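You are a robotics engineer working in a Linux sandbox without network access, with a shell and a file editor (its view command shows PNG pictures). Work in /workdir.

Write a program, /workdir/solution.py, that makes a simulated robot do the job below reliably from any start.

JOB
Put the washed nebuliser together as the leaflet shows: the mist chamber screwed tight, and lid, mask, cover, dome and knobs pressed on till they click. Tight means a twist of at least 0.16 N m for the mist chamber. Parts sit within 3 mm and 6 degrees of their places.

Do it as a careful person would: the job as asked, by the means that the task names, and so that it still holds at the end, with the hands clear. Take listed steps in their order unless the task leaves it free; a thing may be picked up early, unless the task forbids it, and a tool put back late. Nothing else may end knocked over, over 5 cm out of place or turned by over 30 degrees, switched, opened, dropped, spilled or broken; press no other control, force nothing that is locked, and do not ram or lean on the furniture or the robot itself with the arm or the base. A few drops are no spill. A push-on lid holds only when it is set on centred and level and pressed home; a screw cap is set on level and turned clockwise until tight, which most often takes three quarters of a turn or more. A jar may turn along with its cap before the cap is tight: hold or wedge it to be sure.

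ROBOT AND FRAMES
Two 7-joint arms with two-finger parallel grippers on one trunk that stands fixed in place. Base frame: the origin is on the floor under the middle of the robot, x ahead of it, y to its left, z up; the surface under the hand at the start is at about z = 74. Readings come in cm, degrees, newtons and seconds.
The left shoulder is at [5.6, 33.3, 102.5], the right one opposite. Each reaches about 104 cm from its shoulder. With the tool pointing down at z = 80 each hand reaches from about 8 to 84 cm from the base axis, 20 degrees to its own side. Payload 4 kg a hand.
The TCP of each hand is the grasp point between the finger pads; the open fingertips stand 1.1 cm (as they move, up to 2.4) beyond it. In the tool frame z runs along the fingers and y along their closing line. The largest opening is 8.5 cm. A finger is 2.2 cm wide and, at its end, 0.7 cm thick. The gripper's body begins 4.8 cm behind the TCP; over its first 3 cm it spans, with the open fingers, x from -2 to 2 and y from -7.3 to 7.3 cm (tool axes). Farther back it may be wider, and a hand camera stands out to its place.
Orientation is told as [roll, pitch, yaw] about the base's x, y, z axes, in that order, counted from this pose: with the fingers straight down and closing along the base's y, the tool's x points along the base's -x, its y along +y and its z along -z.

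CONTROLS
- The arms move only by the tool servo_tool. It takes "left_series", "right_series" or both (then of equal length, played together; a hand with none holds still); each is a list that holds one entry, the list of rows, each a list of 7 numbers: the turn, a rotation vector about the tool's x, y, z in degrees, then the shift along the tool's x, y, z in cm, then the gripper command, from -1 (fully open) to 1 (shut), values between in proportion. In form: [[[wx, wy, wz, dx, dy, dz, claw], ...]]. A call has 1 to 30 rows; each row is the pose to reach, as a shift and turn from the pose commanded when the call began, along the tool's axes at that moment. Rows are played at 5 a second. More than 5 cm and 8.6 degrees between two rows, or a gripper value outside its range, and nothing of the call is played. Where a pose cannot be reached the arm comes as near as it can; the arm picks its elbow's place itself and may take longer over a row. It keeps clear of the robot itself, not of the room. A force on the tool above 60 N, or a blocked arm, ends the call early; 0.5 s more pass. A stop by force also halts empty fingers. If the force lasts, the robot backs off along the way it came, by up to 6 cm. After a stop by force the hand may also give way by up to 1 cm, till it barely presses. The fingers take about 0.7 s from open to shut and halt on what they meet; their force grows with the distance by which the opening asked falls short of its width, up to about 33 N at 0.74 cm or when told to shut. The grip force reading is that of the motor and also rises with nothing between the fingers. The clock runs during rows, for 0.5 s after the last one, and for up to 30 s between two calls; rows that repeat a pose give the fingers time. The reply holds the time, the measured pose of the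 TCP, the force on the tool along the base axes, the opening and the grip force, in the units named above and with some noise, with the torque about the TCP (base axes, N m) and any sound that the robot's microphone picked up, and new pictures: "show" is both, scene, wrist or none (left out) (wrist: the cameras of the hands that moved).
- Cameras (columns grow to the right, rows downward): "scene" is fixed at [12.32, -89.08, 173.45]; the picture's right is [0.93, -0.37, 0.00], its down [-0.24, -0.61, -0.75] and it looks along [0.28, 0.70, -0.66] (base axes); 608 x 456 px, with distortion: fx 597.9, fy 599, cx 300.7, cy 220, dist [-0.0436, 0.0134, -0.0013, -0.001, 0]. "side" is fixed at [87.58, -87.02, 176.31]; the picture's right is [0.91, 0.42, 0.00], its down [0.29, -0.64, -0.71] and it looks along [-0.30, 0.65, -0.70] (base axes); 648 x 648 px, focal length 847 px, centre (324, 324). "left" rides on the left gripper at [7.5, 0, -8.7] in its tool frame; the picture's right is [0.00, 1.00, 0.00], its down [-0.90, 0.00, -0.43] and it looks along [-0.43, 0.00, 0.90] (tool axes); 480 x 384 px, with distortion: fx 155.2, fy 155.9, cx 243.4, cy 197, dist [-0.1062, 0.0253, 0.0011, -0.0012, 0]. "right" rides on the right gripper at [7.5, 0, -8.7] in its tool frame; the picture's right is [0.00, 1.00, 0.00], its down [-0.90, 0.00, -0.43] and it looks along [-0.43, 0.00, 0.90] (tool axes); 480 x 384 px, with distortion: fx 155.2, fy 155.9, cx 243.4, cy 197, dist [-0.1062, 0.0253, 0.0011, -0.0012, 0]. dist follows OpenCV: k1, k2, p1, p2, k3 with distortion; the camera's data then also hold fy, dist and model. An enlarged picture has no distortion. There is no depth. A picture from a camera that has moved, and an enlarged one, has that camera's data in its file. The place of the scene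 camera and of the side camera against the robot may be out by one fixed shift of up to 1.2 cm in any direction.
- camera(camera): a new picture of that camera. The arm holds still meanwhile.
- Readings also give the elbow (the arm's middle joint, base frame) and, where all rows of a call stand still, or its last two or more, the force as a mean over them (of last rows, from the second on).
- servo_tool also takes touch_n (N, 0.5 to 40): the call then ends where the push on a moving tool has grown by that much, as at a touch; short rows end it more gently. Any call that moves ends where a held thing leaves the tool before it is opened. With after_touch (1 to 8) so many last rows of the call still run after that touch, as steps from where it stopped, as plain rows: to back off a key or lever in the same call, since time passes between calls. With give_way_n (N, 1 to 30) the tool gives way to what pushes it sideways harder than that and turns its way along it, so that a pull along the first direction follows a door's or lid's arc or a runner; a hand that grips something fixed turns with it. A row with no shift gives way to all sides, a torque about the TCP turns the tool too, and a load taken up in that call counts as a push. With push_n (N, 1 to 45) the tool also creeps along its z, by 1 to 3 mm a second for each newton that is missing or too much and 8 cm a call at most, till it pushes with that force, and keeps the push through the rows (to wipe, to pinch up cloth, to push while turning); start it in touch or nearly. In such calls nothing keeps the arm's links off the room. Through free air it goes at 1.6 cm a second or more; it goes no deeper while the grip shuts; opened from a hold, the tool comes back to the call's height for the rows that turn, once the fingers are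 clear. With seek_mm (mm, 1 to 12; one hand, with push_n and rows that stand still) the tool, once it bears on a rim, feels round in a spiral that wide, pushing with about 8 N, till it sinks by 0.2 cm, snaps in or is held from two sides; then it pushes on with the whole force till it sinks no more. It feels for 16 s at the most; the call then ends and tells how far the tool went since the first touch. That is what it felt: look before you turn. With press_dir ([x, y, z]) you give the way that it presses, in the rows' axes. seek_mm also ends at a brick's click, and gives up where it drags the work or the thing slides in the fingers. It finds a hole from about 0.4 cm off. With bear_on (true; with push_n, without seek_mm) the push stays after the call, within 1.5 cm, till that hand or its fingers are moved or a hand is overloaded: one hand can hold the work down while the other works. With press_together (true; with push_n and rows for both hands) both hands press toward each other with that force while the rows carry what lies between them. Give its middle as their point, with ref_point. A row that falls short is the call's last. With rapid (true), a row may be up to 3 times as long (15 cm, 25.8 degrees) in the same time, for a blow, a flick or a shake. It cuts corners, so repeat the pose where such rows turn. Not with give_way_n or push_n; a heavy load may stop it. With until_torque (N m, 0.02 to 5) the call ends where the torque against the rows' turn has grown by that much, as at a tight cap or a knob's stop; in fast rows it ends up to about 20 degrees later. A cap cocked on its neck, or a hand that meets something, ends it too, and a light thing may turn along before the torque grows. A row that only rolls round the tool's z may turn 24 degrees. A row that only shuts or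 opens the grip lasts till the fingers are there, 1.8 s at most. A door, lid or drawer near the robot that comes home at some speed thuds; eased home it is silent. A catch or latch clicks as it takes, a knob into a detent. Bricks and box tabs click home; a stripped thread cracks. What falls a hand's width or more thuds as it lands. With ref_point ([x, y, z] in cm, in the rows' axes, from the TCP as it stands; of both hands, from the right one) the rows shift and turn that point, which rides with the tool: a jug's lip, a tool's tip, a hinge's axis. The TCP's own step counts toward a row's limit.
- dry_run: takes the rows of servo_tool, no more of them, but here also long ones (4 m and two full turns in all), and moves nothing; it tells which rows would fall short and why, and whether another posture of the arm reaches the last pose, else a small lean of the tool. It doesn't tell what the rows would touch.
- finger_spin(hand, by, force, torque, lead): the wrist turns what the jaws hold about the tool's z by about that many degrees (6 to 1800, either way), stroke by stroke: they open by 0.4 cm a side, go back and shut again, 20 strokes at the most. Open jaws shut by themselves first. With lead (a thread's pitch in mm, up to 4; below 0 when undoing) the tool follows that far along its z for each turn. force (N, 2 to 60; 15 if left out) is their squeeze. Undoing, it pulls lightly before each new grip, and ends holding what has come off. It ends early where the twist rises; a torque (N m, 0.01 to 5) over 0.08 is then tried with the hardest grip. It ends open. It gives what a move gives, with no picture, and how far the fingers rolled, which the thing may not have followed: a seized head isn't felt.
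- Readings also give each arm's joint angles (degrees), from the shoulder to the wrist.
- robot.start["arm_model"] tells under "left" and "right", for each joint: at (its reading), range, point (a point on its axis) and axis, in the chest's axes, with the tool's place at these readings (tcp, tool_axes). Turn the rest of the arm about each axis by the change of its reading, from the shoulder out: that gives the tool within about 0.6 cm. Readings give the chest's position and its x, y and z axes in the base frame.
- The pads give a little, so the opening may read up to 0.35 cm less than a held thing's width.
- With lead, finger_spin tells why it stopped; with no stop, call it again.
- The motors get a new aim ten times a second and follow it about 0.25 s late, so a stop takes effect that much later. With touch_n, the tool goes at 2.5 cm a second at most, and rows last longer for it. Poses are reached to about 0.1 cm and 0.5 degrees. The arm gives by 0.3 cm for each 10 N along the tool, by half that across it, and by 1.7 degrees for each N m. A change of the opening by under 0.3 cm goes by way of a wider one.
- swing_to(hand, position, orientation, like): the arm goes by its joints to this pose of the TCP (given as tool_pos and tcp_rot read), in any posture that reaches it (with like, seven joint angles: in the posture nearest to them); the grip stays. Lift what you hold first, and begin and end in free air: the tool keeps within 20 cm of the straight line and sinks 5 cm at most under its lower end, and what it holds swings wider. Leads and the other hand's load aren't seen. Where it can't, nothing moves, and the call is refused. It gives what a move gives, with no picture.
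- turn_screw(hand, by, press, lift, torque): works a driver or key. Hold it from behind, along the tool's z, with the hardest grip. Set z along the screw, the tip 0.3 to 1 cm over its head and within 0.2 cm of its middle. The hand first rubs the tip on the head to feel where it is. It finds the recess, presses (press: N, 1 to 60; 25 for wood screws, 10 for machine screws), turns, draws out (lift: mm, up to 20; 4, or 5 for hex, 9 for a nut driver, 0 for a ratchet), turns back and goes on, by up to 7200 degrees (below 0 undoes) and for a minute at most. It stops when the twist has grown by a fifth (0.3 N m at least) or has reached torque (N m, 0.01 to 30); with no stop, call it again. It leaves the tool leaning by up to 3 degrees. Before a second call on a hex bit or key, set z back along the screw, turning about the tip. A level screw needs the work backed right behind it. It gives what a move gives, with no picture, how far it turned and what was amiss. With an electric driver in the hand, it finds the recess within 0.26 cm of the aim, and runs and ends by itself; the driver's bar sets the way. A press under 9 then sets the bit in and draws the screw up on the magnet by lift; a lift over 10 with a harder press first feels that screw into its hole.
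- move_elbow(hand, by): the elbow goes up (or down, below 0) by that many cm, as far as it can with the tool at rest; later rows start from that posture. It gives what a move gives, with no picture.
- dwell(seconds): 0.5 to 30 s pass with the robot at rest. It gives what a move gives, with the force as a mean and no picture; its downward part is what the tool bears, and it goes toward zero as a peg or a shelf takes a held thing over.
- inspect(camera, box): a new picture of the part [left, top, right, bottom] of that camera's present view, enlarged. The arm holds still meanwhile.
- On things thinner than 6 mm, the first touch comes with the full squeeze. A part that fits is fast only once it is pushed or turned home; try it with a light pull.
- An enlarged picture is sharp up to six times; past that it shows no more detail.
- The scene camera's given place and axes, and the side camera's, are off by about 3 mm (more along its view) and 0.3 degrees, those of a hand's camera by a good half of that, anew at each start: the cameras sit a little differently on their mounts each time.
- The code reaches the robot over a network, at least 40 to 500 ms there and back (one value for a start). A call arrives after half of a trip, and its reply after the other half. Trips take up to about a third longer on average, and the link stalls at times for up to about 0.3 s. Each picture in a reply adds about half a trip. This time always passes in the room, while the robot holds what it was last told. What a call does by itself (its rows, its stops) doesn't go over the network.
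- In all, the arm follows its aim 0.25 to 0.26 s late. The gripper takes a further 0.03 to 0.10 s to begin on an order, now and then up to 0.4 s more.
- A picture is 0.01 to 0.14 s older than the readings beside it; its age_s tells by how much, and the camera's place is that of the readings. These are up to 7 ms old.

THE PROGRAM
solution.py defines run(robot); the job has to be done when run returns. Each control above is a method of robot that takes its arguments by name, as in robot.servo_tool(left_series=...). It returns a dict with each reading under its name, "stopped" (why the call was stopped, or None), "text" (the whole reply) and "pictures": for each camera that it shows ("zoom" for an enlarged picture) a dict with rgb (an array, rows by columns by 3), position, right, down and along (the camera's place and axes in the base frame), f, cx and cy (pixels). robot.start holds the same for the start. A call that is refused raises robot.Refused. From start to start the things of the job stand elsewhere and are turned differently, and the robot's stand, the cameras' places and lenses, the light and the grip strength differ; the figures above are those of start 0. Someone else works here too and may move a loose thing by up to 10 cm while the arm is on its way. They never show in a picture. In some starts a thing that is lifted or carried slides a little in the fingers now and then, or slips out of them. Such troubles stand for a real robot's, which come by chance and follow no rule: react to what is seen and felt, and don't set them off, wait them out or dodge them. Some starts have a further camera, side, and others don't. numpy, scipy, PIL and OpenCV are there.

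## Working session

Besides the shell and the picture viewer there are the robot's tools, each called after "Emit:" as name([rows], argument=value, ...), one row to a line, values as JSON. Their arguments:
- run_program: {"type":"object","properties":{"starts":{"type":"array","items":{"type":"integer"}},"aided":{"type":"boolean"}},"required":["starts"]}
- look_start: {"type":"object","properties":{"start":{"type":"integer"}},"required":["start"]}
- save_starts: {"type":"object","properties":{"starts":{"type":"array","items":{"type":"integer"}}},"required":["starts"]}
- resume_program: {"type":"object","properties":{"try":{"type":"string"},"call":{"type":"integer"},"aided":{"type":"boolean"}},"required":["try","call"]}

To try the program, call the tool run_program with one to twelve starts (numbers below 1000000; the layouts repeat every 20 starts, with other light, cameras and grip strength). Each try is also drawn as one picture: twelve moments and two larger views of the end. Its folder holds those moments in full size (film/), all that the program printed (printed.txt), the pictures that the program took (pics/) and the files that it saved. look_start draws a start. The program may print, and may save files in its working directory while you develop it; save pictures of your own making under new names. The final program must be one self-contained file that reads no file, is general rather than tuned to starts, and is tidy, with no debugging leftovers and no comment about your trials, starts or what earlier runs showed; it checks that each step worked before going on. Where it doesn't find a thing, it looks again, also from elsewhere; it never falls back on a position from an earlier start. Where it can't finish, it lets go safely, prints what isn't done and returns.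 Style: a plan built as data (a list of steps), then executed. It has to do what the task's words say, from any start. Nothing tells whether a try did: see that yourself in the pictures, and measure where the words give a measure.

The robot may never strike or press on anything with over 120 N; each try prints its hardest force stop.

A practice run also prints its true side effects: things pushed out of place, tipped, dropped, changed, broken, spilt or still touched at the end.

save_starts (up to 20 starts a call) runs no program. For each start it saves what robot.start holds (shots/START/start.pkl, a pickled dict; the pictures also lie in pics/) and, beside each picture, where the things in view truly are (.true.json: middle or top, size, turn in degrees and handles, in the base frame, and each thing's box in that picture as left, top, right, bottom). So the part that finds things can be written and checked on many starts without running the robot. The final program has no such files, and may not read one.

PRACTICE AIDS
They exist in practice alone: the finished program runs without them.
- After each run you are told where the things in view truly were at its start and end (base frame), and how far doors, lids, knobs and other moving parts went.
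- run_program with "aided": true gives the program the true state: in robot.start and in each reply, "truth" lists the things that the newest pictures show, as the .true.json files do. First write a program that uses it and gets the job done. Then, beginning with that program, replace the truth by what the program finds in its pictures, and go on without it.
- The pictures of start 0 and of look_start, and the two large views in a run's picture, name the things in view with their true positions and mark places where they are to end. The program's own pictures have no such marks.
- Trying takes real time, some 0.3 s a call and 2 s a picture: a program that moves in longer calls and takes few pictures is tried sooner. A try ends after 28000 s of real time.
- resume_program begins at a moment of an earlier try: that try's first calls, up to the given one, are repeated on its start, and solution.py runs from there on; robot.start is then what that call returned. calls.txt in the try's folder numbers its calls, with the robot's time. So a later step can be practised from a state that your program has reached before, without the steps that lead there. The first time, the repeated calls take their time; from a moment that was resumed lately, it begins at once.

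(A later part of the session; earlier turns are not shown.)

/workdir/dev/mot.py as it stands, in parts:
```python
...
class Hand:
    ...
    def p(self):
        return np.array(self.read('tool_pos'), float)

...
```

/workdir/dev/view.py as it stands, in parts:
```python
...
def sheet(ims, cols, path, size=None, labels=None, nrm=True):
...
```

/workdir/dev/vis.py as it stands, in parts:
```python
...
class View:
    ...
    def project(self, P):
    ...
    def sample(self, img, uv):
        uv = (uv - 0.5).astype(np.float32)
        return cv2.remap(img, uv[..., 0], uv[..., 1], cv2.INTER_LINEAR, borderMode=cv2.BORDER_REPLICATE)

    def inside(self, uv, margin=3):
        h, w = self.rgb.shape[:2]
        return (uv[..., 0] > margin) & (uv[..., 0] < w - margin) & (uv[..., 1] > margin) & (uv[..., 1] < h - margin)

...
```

```bash
cd /workdir; ls; ls dev runs; wc -l dev/*.py; cat dev/vis.py dev/mot.py
```

```text
dev
pics
runs
shots
solution.py
start0
v
dev:
base.py
g1.py
g2.py
mot.py
profiles.pkl
reach.py
t1.py
t2.py
t3.py
t4.py
view.py
vis.py

runs:
002_start18
003_start18
004_start18
005_start18
006_start1
007_start1
008_start6
009_start6
010_start20
010_start26
010_start30
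010_start34
011_start21
011_start22
011_start23
011_start24
011_start25
011_start27
011_start28
011_start29
011_start31
011_start32
011_start33
011_start35
   51 dev/base.py
   10 dev/g1.py
   47 dev/g2.py
  126 dev/mot.py
   19 dev/reach.py
   22 dev/t1.py
   47 dev/t2.py
   47 dev/t3.py
   25 dev/t4.py
   27 dev/view.py
  110 dev/vis.py
  531 total
import numpy as np, cv2, math
from scipy.spatial.transform import Rotation as Rot
UP = np.array([0.0, 0.0, 1.0])

def unit_vec(v):
    return v / np.maximum(np.linalg.norm(v, axis=-1, keepdims=True), 1e-9)

class View:
    def __init__(self, pic, mount=np.zeros(6)):
        self.pic = pic
        self.rgb = pic['rgb']
        self.f = np.array([pic['f'], pic.get('fy', pic['f'])], float)
        self.c = np.array([pic['cx'], pic['cy']], float)
        self.dist = pic.get('dist')
        self.axes0 = Rot.from_matrix(np.array([pic['right'], pic['down'], pic['along']], float).T).as_matrix()
        self.eye0 = np.array(pic['position'], float)
        self.remount(mount)
        self.tone = cv2.GaussianBlur(np.log(self.rgb.astype(np.float32) + 12), (0, 0), 0.9)

    def remount(self, mount):
        self.eye = self.eye0 + self.axes0 @ mount[:3]
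        self.axes = self.axes0 @ Rot.from_rotvec(mount[3:], degrees=True).as_matrix()

    def project(self, P):
        d = (np.asarray(P, float) - self.eye) @ self.axes
        xy = d[..., :2] / np.maximum(d[..., 2:], 1e-3)
        if self.dist is not None:
            k1, k2, p1, p2, k3 = self.dist
            x, y = xy[..., 0], xy[..., 1]
            r2 = x * x + y * y
            k = 1 + r2 * (k1 + r2 * (k2 + r2 * k3))
            xy = np.stack([x * k + 2 * p1 * x * y + p2 * (r2 + 2 * x * x),
                           y * k + p1 * (r2 + 2 * y * y) + 2 * p2 * x * y], -1)
        return xy * self.f + self.c

    def sample(self, img, uv):
        uv = (uv - 0.5).astype(np.float32)
        return cv2.remap(img, uv[..., 0], uv[..., 1], cv2.INTER_LINEAR, borderMode=cv2.BORDER_REPLICATE)

    def inside(self, uv, margin=3):
        h, w = self.rgb.shape[:2]
        return (uv[..., 0] > margin) & (uv[..., 0] < w - margin) & (uv[..., 1] > margin) & (uv[..., 1] < h - margin)

def blocked(profile, P, eye):
    """Which of the points P (in the shape's frame) the turned shape hides from the eye."""
    d = eye - P
    length = np.linalg.norm(d, axis=1, keepdims=True)
    d = d / length
    hit = np.zeros(len(P), bool)
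    for (r0, z0), (r1, z1) in zip(profile, profile[1:]):
        with np.errstate(all='ignore'):
            if abs(z1 - z0) < 1e-6:
                t = (z0 - P[:, 2]) / d[:, 2]
                r = np.hypot(P[:, 0] + t * d[:, 0], P[:, 1] + t * d[:, 1])
                hit |= (t > 0.03) & (r > min(r0, r1)) & (r < max(r0, r1))
            else:
                k = (r1 - r0) / (z1 - z0)
                rp = r0 + k * (P[:, 2] - z0)
                a = d[:, 0] ** 2 + d[:, 1] ** 2 - (k * d[:, 2]) ** 2
                b = P[:, 0] * d[:, 0] + P[:, 1] * d[:, 1] - k * d[:, 2] * rp
                root = np.sqrt(b * b - a * (P[:, 0] ** 2 + P[:, 1] ** 2 - rp ** 2))
                for t in ((-b - root) / a, (-b + root) / a):
                    z = P[:, 2] + t * d[:, 2]
                    hit |= (t > 0.03) & (z > min(z0, z1)) & (z < max(z0, z1))
    return hit

def turned_edges(profile, eye, spacing=0.15, clear=False):
    """Points and tangents on the edges of a turned shape that the eye sees, in the shape's frame."""
    pts, tans, ids = [], [], []
    for i,(r, z) in enumerate(profile):
        if r > 0.05 and (i == 0 or (r, z) != profile[0]):
            a = np.linspace(0, 2 * np.pi, max(16, int(2 * np.pi * r / spacing)), endpoint=False)
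            pts.append(np.stack([r * np.cos(a), r * np.sin(a), np.full_like(a, z)], 1))
            tans.append(np.stack([-np.sin(a), np.cos(a), 0 * a], 1)); ids.append(np.full(len(a), i))
    far, bearing = math.hypot(eye[0], eye[1]), math.atan2(eye[1], eye[0])
    for i,((r0, z0), (r1, z1)) in enumerate(zip(profile, profile[1:])):
        if abs(z1 - z0) < 0.25:
            continue
        cos = (r0 + (r1 - r0) / (z1 - z0) * (eye[2] - z0)) / max(far, 1e-6)
        if abs(cos) < 0.95:
            n = max(2, int(abs(z1 - z0) / spacing))
            s = (np.arange(n)[:, None] + 0.5) / n
            for a in (bearing + math.acos(cos), bearing - math.acos(cos)):
                p0 = np.array([r0 * math.cos(a), r0 * math.sin(a), z0])
                p1 = np.array([r1 * math.cos(a), r1 * math.sin(a), z1])
                pts.append(p0 + s * (p1 - p0))
                tans.append(np.tile(unit_vec(p1 - p0), (n, 1))); ids.append(np.full(n, 100+i))
    P, T, I = np.vstack(pts), np.vstack(tans), np.concatenate(ids)
    keep = np.ones(len(P), bool) if clear else ~blocked(profile, P, eye)
    return P[keep], T[keep], I[keep]

def normals(view, P, T):
    uv = view.project(P)
    t = unit_vec(view.project(P + 0.01 * T) - uv)
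    return uv, np.stack([-t[:, 1], t[:, 0]], 1)

def find_edges(view, uv, n, reach):
    """Offset along n of the best edge near each point, and its strength."""
    s = np.arange(-reach - 1.5, reach + 1.6, 0.5)
    t = np.stack([n[:, 1], -n[:, 0]], 1)
    line = uv[:, None] + s[None, :, None] * n[:, None]
    prof = sum(view.sample(view.tone, line + k * t[:, None]) for k in (-2, 0, 2)) / 3
    g = np.linalg.norm(prof[:, 4:] - prof[:, :-4], axis=2)
    s = s[2:-2]
    peak = (g[:, 1:-1] >= g[:, :-2]) & (g[:, 1:-1] > g[:, 2:])
    score = np.where(peak, np.sqrt(g[:, 1:-1]) * np.exp(-0.7 * (s[1:-1] / reach) ** 2), 0)
    j = score.argmax(1) + 1
    i = np.arange(len(uv))
    a, b, c = g[i, j - 1], g[i, j], g[i, j + 1]
    return s[j] + 0.25 * (a - c) / np.minimum(a - 2 * b + c, -1e-9) * (score.max(1) > 0), np.where(score.max(1) > 0, b, 0)
FINGERS_DOWN = np.diag([-1.0, 1.0, -1.0])

def turn(axis, degrees):
    return Rot.from_euler(axis, degrees, degrees=True).as_matrix()

def tool_axes(yaw, lean=0.0):
    return turn('z', yaw) @ turn('y', -lean) @ FINGERS_DOWN

def wrap(degrees):
    return (degrees + 180) % 360 - 180

def tip_length(width):
    return 1.1 + 5.7 * (math.sqrt(1 - (0.643 - (8.5 - width) / 11.4) ** 2) - 0.766)

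class Hand:
    def __init__(self, robot, side, readings):
        self.robot, self.side, self.readings = robot, side, readings
        self.sign = 1 if side == 'left' else -1
        model = robot.start['arm_model'][side]
        joints = np.array(model['point'])
        self.shoulder = np.array(robot.start['chest position']) + [*joints[0][:2], joints[1][2]]
        self.upper, self.fore = np.linalg.norm(joints[3] - joints[1]), np.linalg.norm(joints[5] - joints[3])
        self.length = np.linalg.norm(joints[5] - model['tcp'])
        self.claw = -1.0
        self.mount = np.zeros(6)
        self.lens = View(robot.start['pictures'][side])
        self.lens.eye, self.lens.axes = (self.lens.eye - self.p) @ self.R, self.R.T @ self.lens.axes

    def read(self, name):
        return self.readings[f'{self.side}_{name}']

    @property
    def p(self):
        return np.array(self.read('tool_pos'), float)

    @property
    def R(self):
        return turn('xyz', self.read('tcp_rot')) @ FINGERS_DOWN

    def call(self, control, **args):
        reply = getattr(self.robot, control)(**args)
        self.readings.update(reply)
        return reply

    def posture(self, p, R):
        """Span from shoulder to wrist, and the bend and roll of the wrist, with the elbow up."""
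        arm = p - self.length * R[:, 2] - self.shoulder
        span = np.linalg.norm(arm)
        along = arm / span
        up = unit_vec(UP - along[2] * along)
        a = (span ** 2 + self.upper ** 2 - self.fore ** 2) / (2 * span)
        fore = unit_vec(arm - a * along - math.sqrt(max(self.upper ** 2 - a * a, 0)) * up) @ R
        return span, math.degrees(math.acos(fore[2])), -self.sign * math.degrees(math.atan2(fore[1], fore[0]))

    def bearing(self, p):
        return math.degrees(math.atan2(p[1] - self.shoulder[1], p[0] - self.shoulder[0]))

    def play(self, rows, **options):
        series = [[[float(v) for v in row] for row in rows]]
        return self.call('servo_tool', **{self.side + '_series': series}, **options)

    def leg(self, p0, R0, roll, p1, R1, step):
        """Poses from one pose to the next, turning the way round that keeps the wrist off its stop."""
        rel = R0.T @ R1
        twist = math.degrees(math.atan2(rel[1, 0] - rel[0, 1], rel[0, 0] + rel[1, 1]))
        tilt = Rot.from_matrix(rel @ turn('z', -twist)).as_rotvec(degrees=True)
        best = None
        for angle in (twist, twist - math.copysign(360, twist)):
            n = max(1, math.ceil(max(np.linalg.norm(p1 - p0) / step, math.hypot(angle, np.linalg.norm(tilt)) / 8.0)))
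            poses, end = [], roll
            for s in np.arange(1, n + 1) / n:
                poses.append((p0 + s * (p1 - p0), R0 @ Rot.from_rotvec(s * tilt, degrees=True).as_matrix() @ turn('z', s * angle)))
                end += wrap(self.posture(*poses[-1])[2] - end)
            if best is None or (abs(best[1]) > 190 and abs(end) < abs(best[1])):
                best = poses, end
        return best

    def go(self, *targets, step=4.5, rest=0, **options):
        p, R, roll, poses = self.p, self.R, self.read('joint angles')[6], []
        for p1, R1 in targets:
            p1, R1 = np.array(p1, float), R if R1 is None else R1
            more, roll = self.leg(p, R, roll, p1, R1, step)
            poses += more
            p, R = p1, R1
        poses += [poses[-1]] * rest
        p, R = self.p, self.R
        while poses:
            batch, poses = poses[:21], poses[21:]
            rows = [[*Rot.from_matrix(R.T @ Ri).as_rotvec(degrees=True), *((pi - p) @ R), self.claw] for pi, Ri in batch]
            reply = self.play(rows, **options)
            if reply['stopped']:
                break
            p, R = batch[-1]
        return reply

    def settle(self, p, R, within=0.025):
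        for _ in range(4):
            if np.linalg.norm(self.p - p) < within and Rot.from_matrix(self.R.T @ R).magnitude() < 0.004:
                break
            self.go((p, R), step=2.0, rest=1)

    def grip(self, width):
        self.claw = float(np.clip(1 - 2 * width / 8.5, -1, 1))
        return self.play([[0, 0, 0, 0, 0, 0, self.claw]] * 2)

    def unwind(self, p, R):
        like = [-self.sign * self.bearing(p), 20, 0, 85, 0, 75, self.posture(np.array(p), R)[2]]
        orientation = Rot.from_matrix(R @ FINGERS_DOWN).as_euler('xyz', degrees=True)
        return self.call('swing_to', hand=self.side, position=[float(v) for v in p],
                         orientation=[float(v) for v in orientation], like=[float(v) for v in like])

    def zoom(self, box):
        pic = self.robot.inspect(camera=self.side, box=[int(round(v)) for v in box])['pictures']['zoom']
        return View(pic, self.mount)

    def look(self, points, margin=6):
        """An enlarged picture of the hand's camera that takes in these points."""
        uv = self.lens.project((np.array(points) - self.p) @ self.R)
        size = np.array(self.lens.rgb.shape[1::-1], float)
        low, high = uv.min(0) - margin, uv.max(0) + margin
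        half = size / 2 * np.clip(((high - low) / size).max(), 1 / 6, 1)
        middle = np.clip((low + high) / 2, half, size - half)
        return self.zoom([*(middle - half), *(middle + half)])

    def tcp_for_eye(self, eye, R):
        return np.array(eye) - R @ self.lens.eye
```

```bash
cd /workdir; cat dev/t4.py dev/view.py dev/g2.py
```

```text
import pickle
def run(robot):
    rd = dict(robot.start)
    L, A = Hand(robot,'left',rd), Hand(robot,'right',rd)
    T = robot.start['truth']; out = {'survey':[], 'unit':[]}
    def park(h): return ([30, h.sign*48, 104], tool_axes(h.sign*90))
    for h in (L,A): h.unwind(*park(h))
    U = [t for t in T if 'unit' in t['name']][0]
    c = np.array(U['centre']); Ru = turn('z',U['yaw'])
    pts = [Ru@[x,y,0]+[c[0],c[1],82] for x,y in ((-9.3,.8),(-6,4),(-6,-2.4),(-1.3,6.4),(9,5.6),(10.6,3.6),(9.3,-4.4),(3.7,-5))]
    for h, st in ((A,[(34,-50),(60,-50),(60,-24),(34,-24),(34,0),(60,0)]),(L,[(34,44),(60,44),(60,20),(34,20)])):
        R = tool_axes(h.sign*90)
        for x,y in st:
            r = h.go((h.tcp_for_eye([x,y,108.7],R),R),rest=1)
            v = h.zoom([121,20,365,215]); out['survey'].append((h.side,v.pic,h.p,h.R))
        for k,(a,z) in enumerate(((50,101),(170,97),(110,104))):
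            R = tool_axes(h.bearing(c)+h.sign*a)
            p = h.tcp_for_eye([c[0],c[1],z],R)
            while h.posture(p,R)[0]>71: p = p+unit_vec((h.shoulder-p)*[1,1,0])
            r = h.go((p,R),rest=1)
            out['unit'].append((h.side,h.look(pts).pic,h.p,h.R))
            if k==1: print(h.side,np.round(h.p-p,2),h.read('joint angles'),np.round(h.posture(p,R)))
        h.go(park(h))
    out['truth']=T
    pickle.dump(out,open('geo.pkl','wb'))
import numpy as np, cv2
from PIL import Image
def norm(im, g=0.75):
    a=im.astype(np.float32); hi=np.percentile(a,99.5)
    return (np.clip(a/hi,0,1)**g*255).astype(np.uint8)
def sheet(ims, cols, path, size=None, labels=None, nrm=True):
    if size is None: size=(ims[0].shape[1],ims[0].shape[0])
    rows=(len(ims)+cols-1)//cols
    W=np.zeros((rows*size[1],cols*size[0],3),np.uint8)
    for j,im in enumerate(ims):
        a=cv2.resize(norm(im) if nrm else im,size,interpolation=cv2.INTER_AREA if im.shape[1]>size[0] else cv2.INTER_CUBIC)
        if labels: cv2.putText(a,str(labels[j]),(3,14),cv2.FONT_HERSHEY_SIMPLEX,0.45,(255,255,0),1,cv2.LINE_AA)
        W[(j//cols)*size[1]:(j//cols+1)*size[1],(j%cols)*size[0]:(j%cols+1)*size[0]]=a
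    Image.fromarray(W).save(path)
def ortho(p, c, z, half, ppc, yaw=0):
    from base import project
    n=int(2*half*ppc); g=(np.arange(n)+.5)/ppc-half
    X,Y=np.meshgrid(g,-g); cs,sn=np.cos(np.radians(yaw)),np.sin(np.radians(yaw))
    P=np.stack([c[0]+cs*X-sn*Y,c[1]+sn*X+cs*Y,np.full_like(X,z)],-1).reshape(-1,3)
    uv=project(p,P).reshape(n,n,2).astype(np.float32)-0.5
    return cv2.remap(p['rgb'],uv[...,0],uv[...,1],cv2.INTER_LINEAR)
def grid(im,half,ppc,step=1):
    im=im.copy(); n=im.shape[0]
    for k in np.arange(-int(half),int(half)+.01,step):
        q=int(round((k+half)*ppc)); col=(255,0,0) if abs(k)<1e-6 else (0,120,255)
        im[max(q,0):q+1,::4]=col; im[::4,max(q,0):q+1]=col
    return im
import sys,pickle; sys.path.insert(0,'dev')
from vis import *; from view import sheet,norm
from scipy.optimize import least_squares
T,o=pickle.load(open('runs/006_start1/geo.pkl','rb'))
U=T[0]; c=np.array(U['centre']); 
views=[View(p) for rd,p in o if 'dist' not in p]
par=dict(top=81,tx=-6.12,ty=.8,fx=1.32,fy=-.41,d1x=-1.3,d1y=5.03,d2x=3.33,d2y=5.03,ax=8.56,ay=3.6,k1x=3.72,k1y=-4.64,k2x=8.95,k2y=-4.04,
 tri=2.1,tro=2.55,th=2.2,tfr=3.12,tfh=.7,tdr=.9,fri=.95,fro=1.27,fh=1.3,dri=.95,dro=1.27,dh=1.3,ari=1.7,aro=2.0,ah=1.3,kr=.3,kh=1.1,
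 m0=.138,m1=.272,m2=-.027,m3=-.02,m4=-.2,m5=.2)
names=list(par)
def shapes(q):
    well=lambda a:[(q[a+'ri'],0),(q[a+'ri'],q[a+'h']),(q[a+'ro'],q[a+'h']),(q[a+'ro'],0)]
    return [('t',[(0,0),(q['tdr'],0),(q['tri'],0),(q['tri'],q['th']),(q['tro'],q['th']),(q['tro'],q['tfh']),(q['tfr'],q['tfh']),(q['tfr'],0)]),
     ('f',well('f')),('d1',well('d')),('d2',well('d')),('a',well('a')),('k1',[(0,q['kh']),(q['kr'],q['kh']),(q['kr'],0)]),('k2',[(0,q['kh']),(q['kr'],q['kh']),(q['kr'],0)])]
Ru=Rot.from_euler('z',U['yaw'],degrees=True).as_matrix()
def org(q,n): return np.array([c[0],c[1],q['top']])+Ru@[q[n+'x'],q[n+'y'],0]
x=np.array(list(par.values()),float)
for it,reach in enumerate((6,5,4,3,3,2.5)):
    q=dict(zip(names,x)); obs=[]; ims=[]
    for v in views:
        v.remount(x[-6:]); im=norm(v.rgb).copy()
        for si,(n,prof) in enumerate(shapes(q)):
            O=org(q,n); P,Tn,I=turned_edges(prof,v.eye-O,0.1)
            uv,nn=normals(v,P+O,Tn); k=v.inside(uv,8)
            if k.sum()<10: continue
            P,I,uv,nn=P[k],I[k],uv[k],nn[k]
            off,g=find_edges(v,uv,nn,reach)
            dark=v.sample(v.tone,uv[None])[0].mean(1)
            for u in uv: im[int(u[1]),int(u[0])]=(255,0,0)
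            pr=np.array(prof); i0=I%100; i1=np.where(I>=100,i0+1,i0)
            dz=pr[i1,1]-pr[i0,1]; s=np.where(I>=100,(P[:,2]-pr[i0,1])/np.where(dz==0,1,dz),0)
            obs.append((v,si,i0,i1,s,np.arctan2(P[:,1],P[:,0]),uv+off[:,None]*nn,nn,np.sqrt(np.clip(g/.15,0,1))*(g<1.2)))
        ims.append(im)
    free=np.array([n!='top' and (it>=2 or n[-1] in 'xy' or n[0]=='m') for n in names])
    def res(y):
        xx=x.copy(); xx[free]=y; q=dict(zip(names,xx)); sh=shapes(q); out=[]
        for v in views: v.remount(xx[-6:])
        for v,si,i0,i1,s,a,tg,nn,w in obs:
            pr=np.array(sh[si][1]); rz=pr[i0]+(pr[i1]-pr[i0])*s[:,None]
            P=np.stack([rz[:,0]*np.cos(a),rz[:,0]*np.sin(a),rz[:,1]],1)+org(q,sh[si][0])
            out.append(((v.project(P)-tg)*nn).sum(1)*w)
        out.append(xx[-6:]/[.2,.2,.2,.2,.2,.2])
        return np.concatenate(out)
    r=least_squares(res,x[free],loss='cauchy',f_scale=max(.7,reach/4),max_nfev=8); x[free]=r.x
    print(it,np.median(abs(r.fun)))
print({n:round(float(v),3) for n,v in zip(names,x)})
sheet(ims[:4]+ims[6:10]+ims[18:22],4,'v/a.png',nrm=False)
```

View /workdir/start0/pics/000_scene.png

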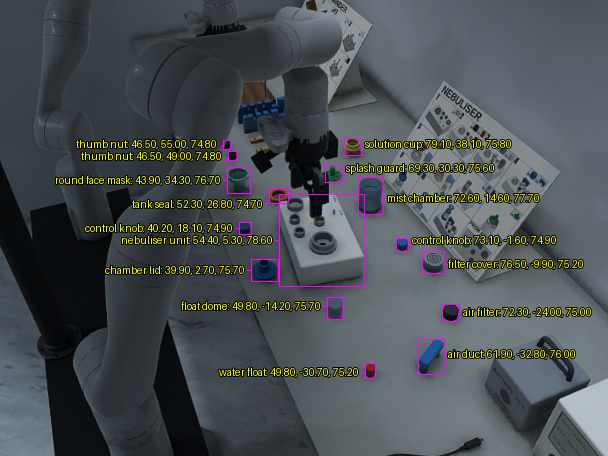

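```bash
cd /workdir; cat > /tmp/a.py <<'E'
import sys,pickle; sys.path.insert(0,'dev')
from view import *
d=pickle.load(open('runs/011_start21/geo.pkl','rb'))
sheet([p['rgb'] for s,p,_,_ in d['survey']]+[p['rgb'] for s,p,_,_ in d['unit']],4,'v/a.png',nrm=False)
for t in d['truth']: print(t)
E
python /tmp/a.py; cat dev/t3.py
```

```text
{'name': 'nebuliser unit', 'centre': [43.9, -2.8, 78.6], 'size': [23.0, 14.5, 9.2], 'yaw': -90.0, 'tilt': 0, 'foot_top_z': [74.0, 83.2]}
{'name': 'tank seal', 'centre': [57.6, 10.4, 74.7], 'size': [5.0, 5.0, 1.3], 'yaw': 89.0, 'tilt': 0, 'foot_top_z': [74.0, 75.3]}
{'name': 'solution cup', 'centre': [40.3, 35.6, 75.8], 'size': [4.7, 4.7, 3.7], 'yaw': -35.0, 'tilt': 0, 'foot_top_z': [74.0, 77.7]}
{'name': 'splash guard', 'centre': [38.7, 15.6, 75.6], 'size': [5.0, 5.0, 3.2], 'yaw': -119.0, 'tilt': 0, 'foot_top_z': [74.0, 77.2]}
{'name': 'air duct', 'centre': [30.5, -38.2, 76.0], 'size': [6.8, 2.2, 4.0], 'yaw': 179.0, 'tilt': 0, 'foot_top_z': [74.0, 78.0]}
{'name': 'air filter', 'centre': [40.5, -30.5, 75.0], 'size': [3.2, 3.2, 2.0], 'yaw': -140.0, 'tilt': 0, 'foot_top_z': [74.0, 76.0]}
{'name': 'water float', 'centre': [28.8, -24.6, 75.2], 'size': [1.8, 1.8, 2.4], 'yaw': -69.0, 'tilt': 0, 'foot_top_z': [74.0, 76.4]}
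{'name': 'mist chamber', 'centre': [25.4, 28.1, 77.7], 'size': [5.8, 5.8, 7.5], 'yaw': -144.0, 'tilt': 0, 'foot_top_z': [74.0, 81.5]}
{'name': 'chamber lid', 'centre': [47.4, 25.0, 75.7], 'size': [5.8, 5.8, 3.4], 'yaw': 18.0, 'tilt': 0, 'foot_top_z': [74.0, 77.4]}
{'name': 'round face mask', 'centre': [27.3, 1.3, 76.7], 'size': [5.8, 5.8, 5.4], 'yaw': 67.0, 'tilt': 0, 'foot_top_z': [74.0, 79.4]}
{'name': 'filter cover', 'centre': [47.9, -32.7, 75.2], 'size': [4.6, 4.6, 2.5], 'yaw': 33.0, 'tilt': 0, 'foot_top_z': [74.0, 76.5]}
{'name': 'float dome', 'centre': [40.3, -20.9, 75.7], 'size': [3.2, 3.2, 3.4], 'yaw': -177.0, 'tilt': 0, 'foot_top_z': [74.0, 77.4]}
{'name': 'control knob', 'centre': [56.1, -0.3, 74.9], 'size': [2.7, 2.7, 1.8], 'yaw': 76.0, 'tilt': 0, 'foot_top_z': [74.0, 75.8]}
{'name': 'control knob', 'centre': [58.0, -7.8, 74.9], 'size': [2.7, 2.7, 1.8], 'yaw': -46.0, 'tilt': 0, 'foot_top_z': [74.0, 75.8]}
{'name': 'battery pack', 'centre': [60.0, -52.0, 80.8], 'size': [11.0, 13.0, 13.7], 'yaw': -90.0, 'tilt': 0, 'foot_top_z': [74.0, 87.7]}
{'name': 'nebuliser leaflet', 'centre': [73.5, 1.7, 87.3], 'size': [42.0, 19.3, 26.5], 'yaw': -94.0, 'tilt': 0, 'foot_top_z': [74.0, 100.5]}
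def tip(w): return 1.1 + 5.7*(math.sqrt(1-(0.643-(8.5-w)/11.4)**2)-0.766)
def claw(w): return float(np.clip(1-2*w/8.5,-1,1))
G={'air filter':(3.2,1.0),'water float':(1.8,1.3),'filter cover':(4.6,1.2),'float dome':(3.2,2.0),'control knob':(2.7,0.7),'air duct':(2.2,2.5),
'tank seal':(5.0,0.7),'solution cup':(4.0,2.7),'mist chamber':(5.6,5.5),'splash guard':(1.4,1.8),'chamber lid':(2.4,2.0),'round face mask':(5.8,4.2)}
def Rx(a): return Rot.from_euler('x',a,degrees=True).as_matrix()
def run(robot):
    A = Arm(robot, 'right'); L = Arm(robot,'left')
    T = robot.start['truth']
    out = {}
    seen=set(); unwind(A); unwind(L)
    for arm,oth,sg in ((L,A,-1),):
        arm.move([40,-30*sg,104],rmat([0,0,-30*sg]))
        oth.move([40,30*sg,104],rmat([0,0,90*sg]))
        Rv = Rx(-60*sg)@rmat([0,0,90*sg])
        P = np.array([42,-6*sg,104.])
        oth.move(P - Rv[:,2]*17 - Rv@np.array([7.5,0,-8.7]),Rv)
        print(oth.last['text'])
        for t in T:
            n=t['name']
            if n not in ('mist chamber','chamber lid','round face mask') or n in seen or (t['centre'][1]>0)==(sg>0): continue
            seen.add(n)
            w,h=G[n]; c=np.array(t['centre'])
            yaw=-30*sg if n!='air duct' else t['yaw']-180
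            R=rmat([0,0,yaw]); z=74+h+tip(w)
            arm.move([c[0],c[1]-0*sg,92] if abs(c[1])>15 else [c[0],c[1],88],R,claw=claw(min(8.5,t['size'][1]+2)))
            arm.move([c[0],c[1],z],step=2,hold=1)
            r=arm.move(claw=1,hold=4)
            print(n,'grip',r[arm.side+'_grip_width'],r[arm.side+'_gripper_force'],r[arm.side+'_wrist_force'],r[arm.side+'_tool_pos'])
            r=arm.move([c[0],c[1],88],show='wrist',hold=1)
            pc=r['pictures'][arm.side]
            out[n,'own']=zoom(robot,arm.side,pc,[c[0],c[1],88-z+c[2]],4)
            arm.move([42,-18*sg,96],rmat([0,0,-30*sg]))
            for k,a in (('side',30),('under',75)):
                Rh=Rx(a*sg)@rmat([0,0,-90*sg])
                arm.move(P-Rh[:,2]*(z-c[2]),Rh,hold=2)
                r=robot.camera(camera=oth.side)
                pz=zoom(robot,oth.side,r['pictures'][oth.side],P,max(t['size'])*.6)
                pz['tool']=(arm.last[arm.side+'_tool_pos'],arm.last[arm.side+'_tcp_rot'],z-74)
                out[n,k]=pz
            arm.move([42,-18*sg,96],rmat([0,0,-30*sg]))
            arm.move([c[0],c[1],88],R)
            arm.move([c[0],c[1],z+0.05],step=2,hold=1)
            arm.move(claw=claw(min(8.5,t['size'][1]+2)),hold=3)
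            arm.move([c[0],c[1],90])
        arm.move([40,-30*sg,104],rmat([0,0,-30*sg]))
        oth.move([40,30*sg,104],rmat([0,0,90*sg]))
    pickle.dump((T,out),open('geo.pkl','wb'))
```

View /workdir/v/a.png

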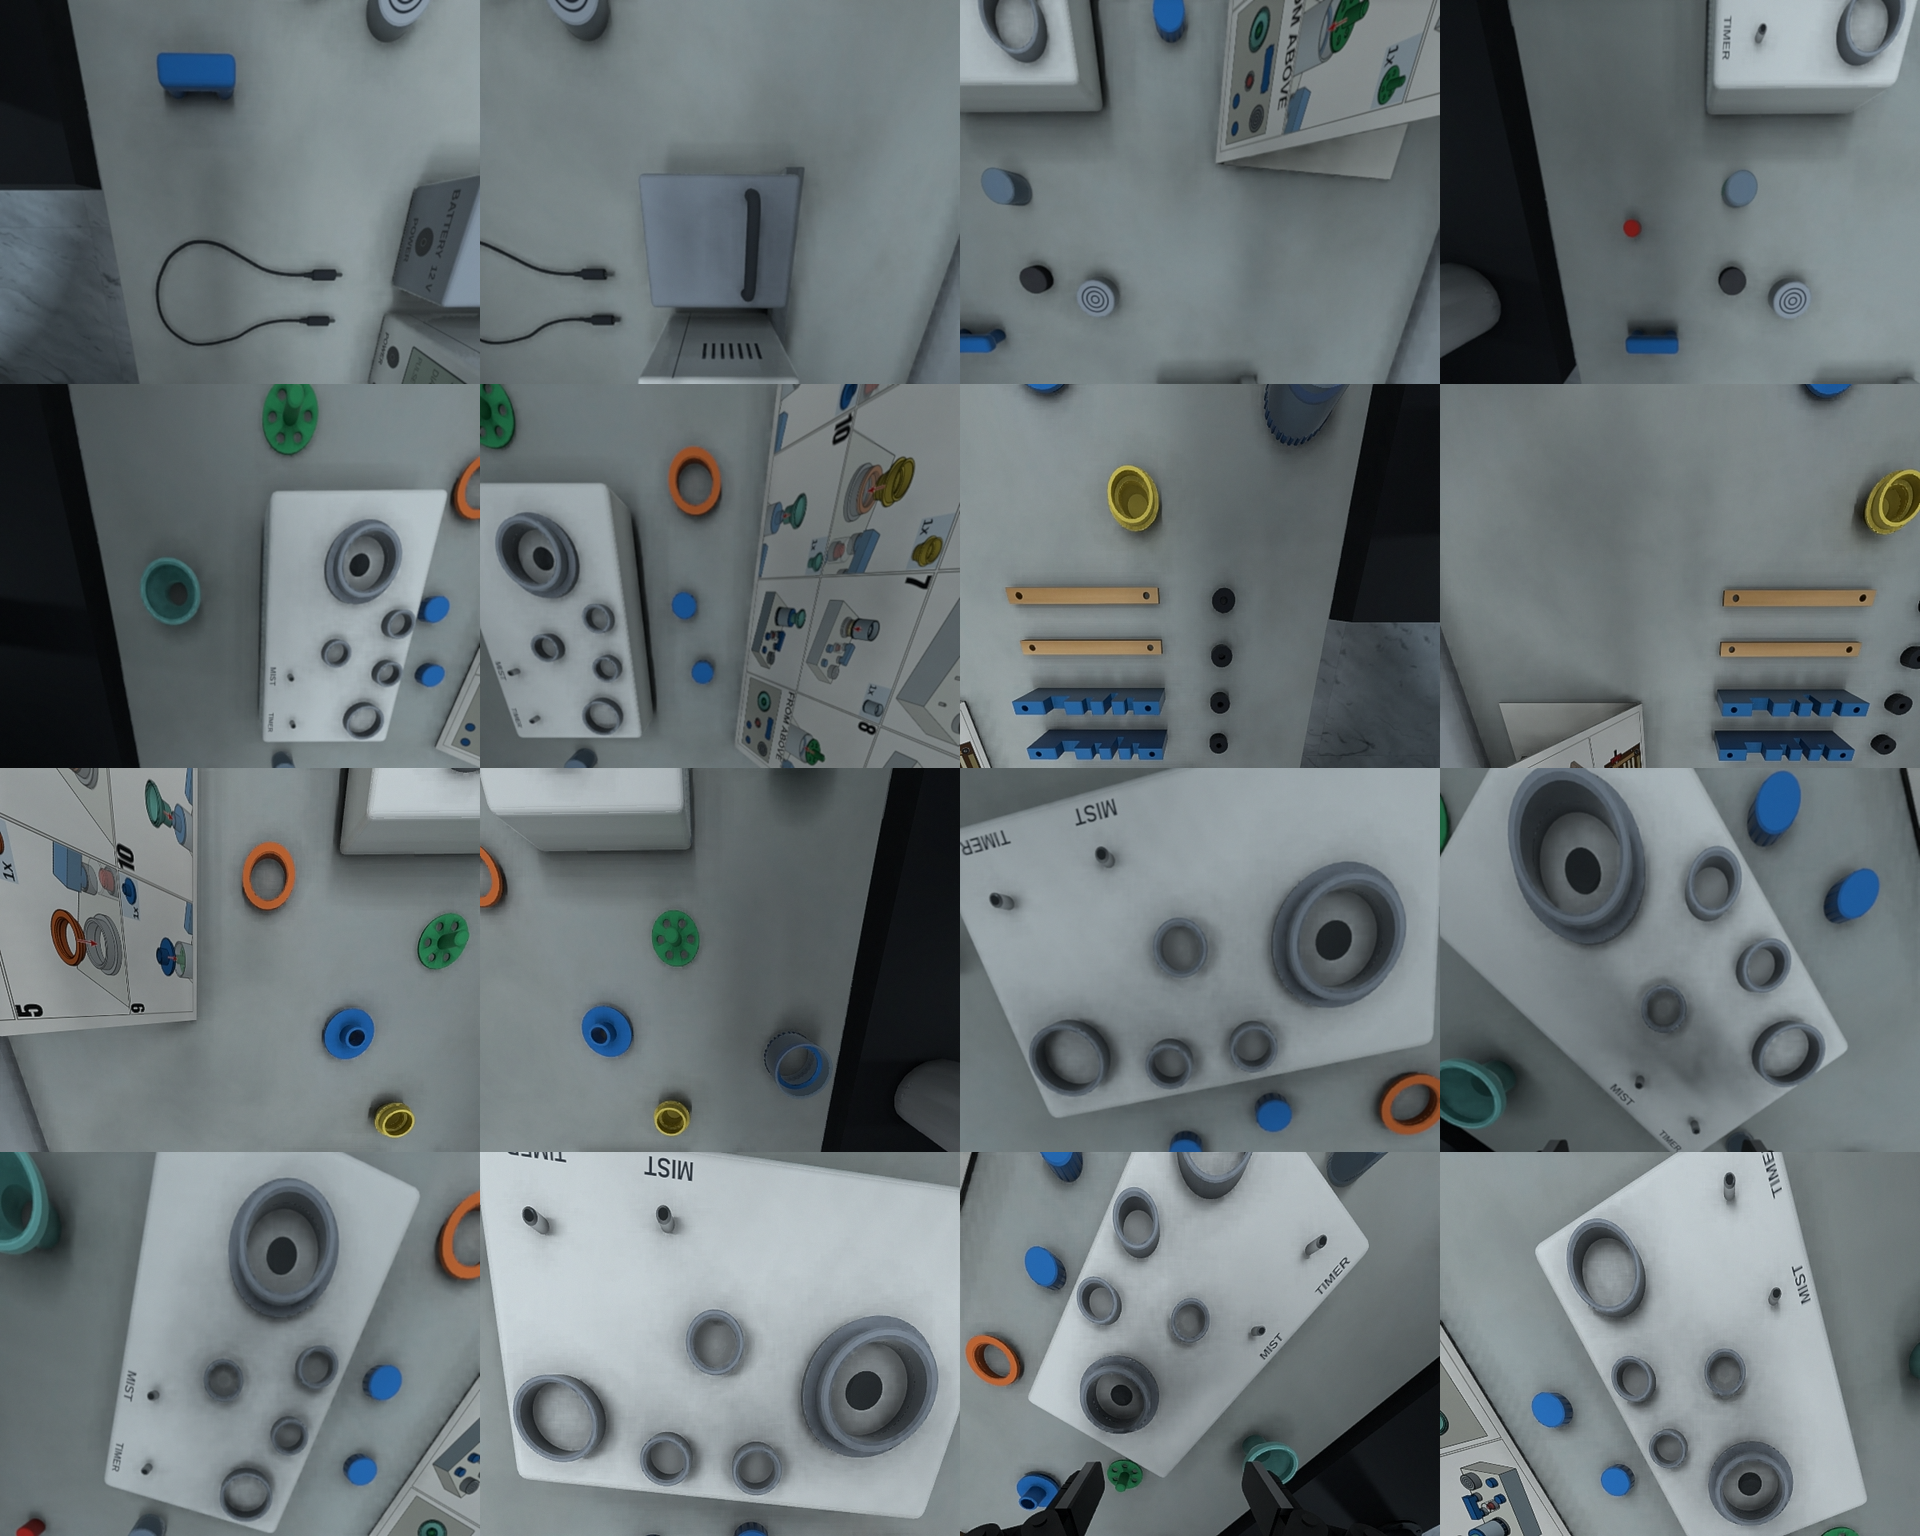

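```bash
cd /workdir; cat > /tmp/a.py <<'E'
import sys,pickle,glob; sys.path.insert(0,'dev')
from vis import *
from view import *
import collections
S=collections.defaultdict(list); crops=collections.defaultdict(list)
spot={'air filter':(0.8,2.0),'water float':(.4,2.4),'filter cover':(1.9,2.5),'float dome':(.8,3.4),'control knob':(.7,1.8),'air duct':(.4,4),'tank seal':(2.1,1.3),'solution cup':(1.85,3.7),'mist chamber':(2.4,5),'splash guard':(1.0,.3),'chamber lid':(2.1,1.4),'round face mask':(2.3,4.5),'thumb nut':(.8,1.6)}
for f in sorted(glob.glob('runs/01[01]_start*/geo.pkl')):
    d=pickle.load(open(f,'rb')); done=set(); wl=[]
    for s,pic,p,R in d['survey']:
        v=View(pic); L=cv2.GaussianBlur(np.log(v.rgb.astype(np.float32)+4),(0,0),1)
        px=L.reshape(-1,3)[::7]; br=px.mean(1); hi=px[(br>np.percentile(br,45))&(br<np.percentile(br,85))]; w=np.median(hi,0); wl.append(np.exp(w).round())
        for t in d['truth']:
            if t['name'] in spot:
                r,z=spot[t['name']]; a=np.linspace(0,6.28,24)
                P=np.stack([t['centre'][0]+r*np.cos(a),t['centre'][1]+r*np.sin(a),0*a+74+z],1)
                uv=v.project(P)
                if v.inside(uv,25).all():
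                    c=np.median(v.sample(L,uv[None])[0],0)-w; S[t['name']].append([c.mean(),c[0]-c[1],c[2]-c[1]])
                    if t['name'] not in done and v.inside(uv,45).all():
                        done.add(t['name']); u=uv.mean(0).astype(int)
                        crops[t['name']].append(np.clip(cv2.getRectSubPix(v.rgb,(96,96),tuple(map(float,u)))/np.exp(w)*170,0,255).astype(np.uint8))
    print(f[5:16],wl[2],wl[3],wl[7],wl[8])
for n,v in S.items():
    v=np.array(v); print(n,len(v),*[np.round(np.percentile(v[:,k],[3,50,97]),2) for k in range(3)])
ims=[]
for n in spot: ims+= (crops[n]+[np.zeros((96,96,3),np.uint8)]*16)[:16]
sheet(ims,16,'v/a.png',nrm=False)
E
python /tmp/a.py
```

```text
010_start20 [105. 112. 111.] [92. 99. 99.] [109. 116. 117.] [115. 122. 122.]
010_start26 [115. 107. 100.] [111. 102.  97.] [103. 106. 103.] [94. 97. 95.]
010_start30 [89. 91. 89.] [79. 82. 81.] [104. 104.  99.] [98. 99. 94.]
010_start34 [116. 123. 123.] [85. 91. 92.] [102. 110. 111.] [108. 116. 118.]
011_start21 [119. 130. 132.] [113. 124. 127.] [121. 130. 131.] [131. 140. 141.]
011_start22 [111. 114. 111.] [ 96. 100.  97.] [115. 121. 120.] [101. 106. 106.]
011_start23 [115. 118. 116.] [102. 105. 105.] [104. 107. 105.] [101. 104. 102.]
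011_start24 [106. 111. 110.] [86. 91. 91.] [101. 107. 105.] [109. 116. 113.]
011_start25 [137. 138. 130.] [106. 107. 101.] [124. 122. 111.] [118. 115. 105.]
011_start27 [91. 94. 88.] [89. 93. 88.] [101. 112. 111.] [ 89. 100.  99.]
011_start28 [107. 117. 115.] [89. 98. 97.] [114. 120. 113.] [114. 120. 114.]
011_start29 [121. 124. 119.] [ 99. 103.  99.] [104. 113. 112.] [111. 121. 119.]
011_start31 [104. 112. 115.] [78. 83. 86.] [88. 92. 92.] [100. 104. 105.]
011_start32 [94. 97. 99.] [86. 89. 92.] [104. 107. 109.] [ 99. 103. 105.]
011_start33 [117. 122. 114.] [104. 108. 102.] [125. 133. 129.] [131. 139. 134.]
011_start35 [94. 97. 90.] [75. 77. 73.] [97. 98. 91.] [ 98. 100.  93.]
air duct 30 [-0.68 -0.48 -0.21] [-1.02 -0.98 -0.9 ] [0.5  0.52 0.54]
air filter 27 [-1.15 -0.9  -0.7 ] [0.   0.03 0.05] [0.05 0.07 0.08]
water float 30 [-0.98 -0.72 -0.51] [1.36 1.45 1.5 ] [-0.16 -0.12 -0.09]
float dome 26 [-0.34 -0.11  0.02] [-0.13 -0.12 -0.11] [0.13 0.14 0.15]
chamber lid 28 [-0.7  -0.58 -0.38] [-1.06 -0.99 -0.92] [0.51 0.53 0.54]
filter cover 28 [-0.13  0.    0.26] [-0.03 -0.02 -0.01] [0.02 0.07 0.08]
control knob 59 [-0.74 -0.52 -0.24] [-1.03 -0.98 -0.86] [0.49 0.52 0.53]
round face mask 24 [-0.65 -0.49 -0.26] [-0.58 -0.52 -0.42] [-0.03 -0.02 -0.  ]
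thumb nut 20 [-1.49 -1.27 -1.15] [-0.06 -0.05 -0.02] [0.1  0.12 0.15]
splash guard 31 [-1.02 -0.79 -0.6 ] [-1.03 -0.95 -0.88] [-0.45 -0.42 -0.38]
tank seal 28 [-0.47 -0.37 -0.14] [0.52 0.66 0.69] [-0.65 -0.58 -0.36]
mist chamber 21 [-0.81 -0.59 -0.44] [-0.82 -0.67 -0.27] [0.25 0.39 0.48]
solution cup 25 [-0.43 -0.12  0.12] [0.06 0.13 0.15] [-0.87 -0.79 -0.63]
```

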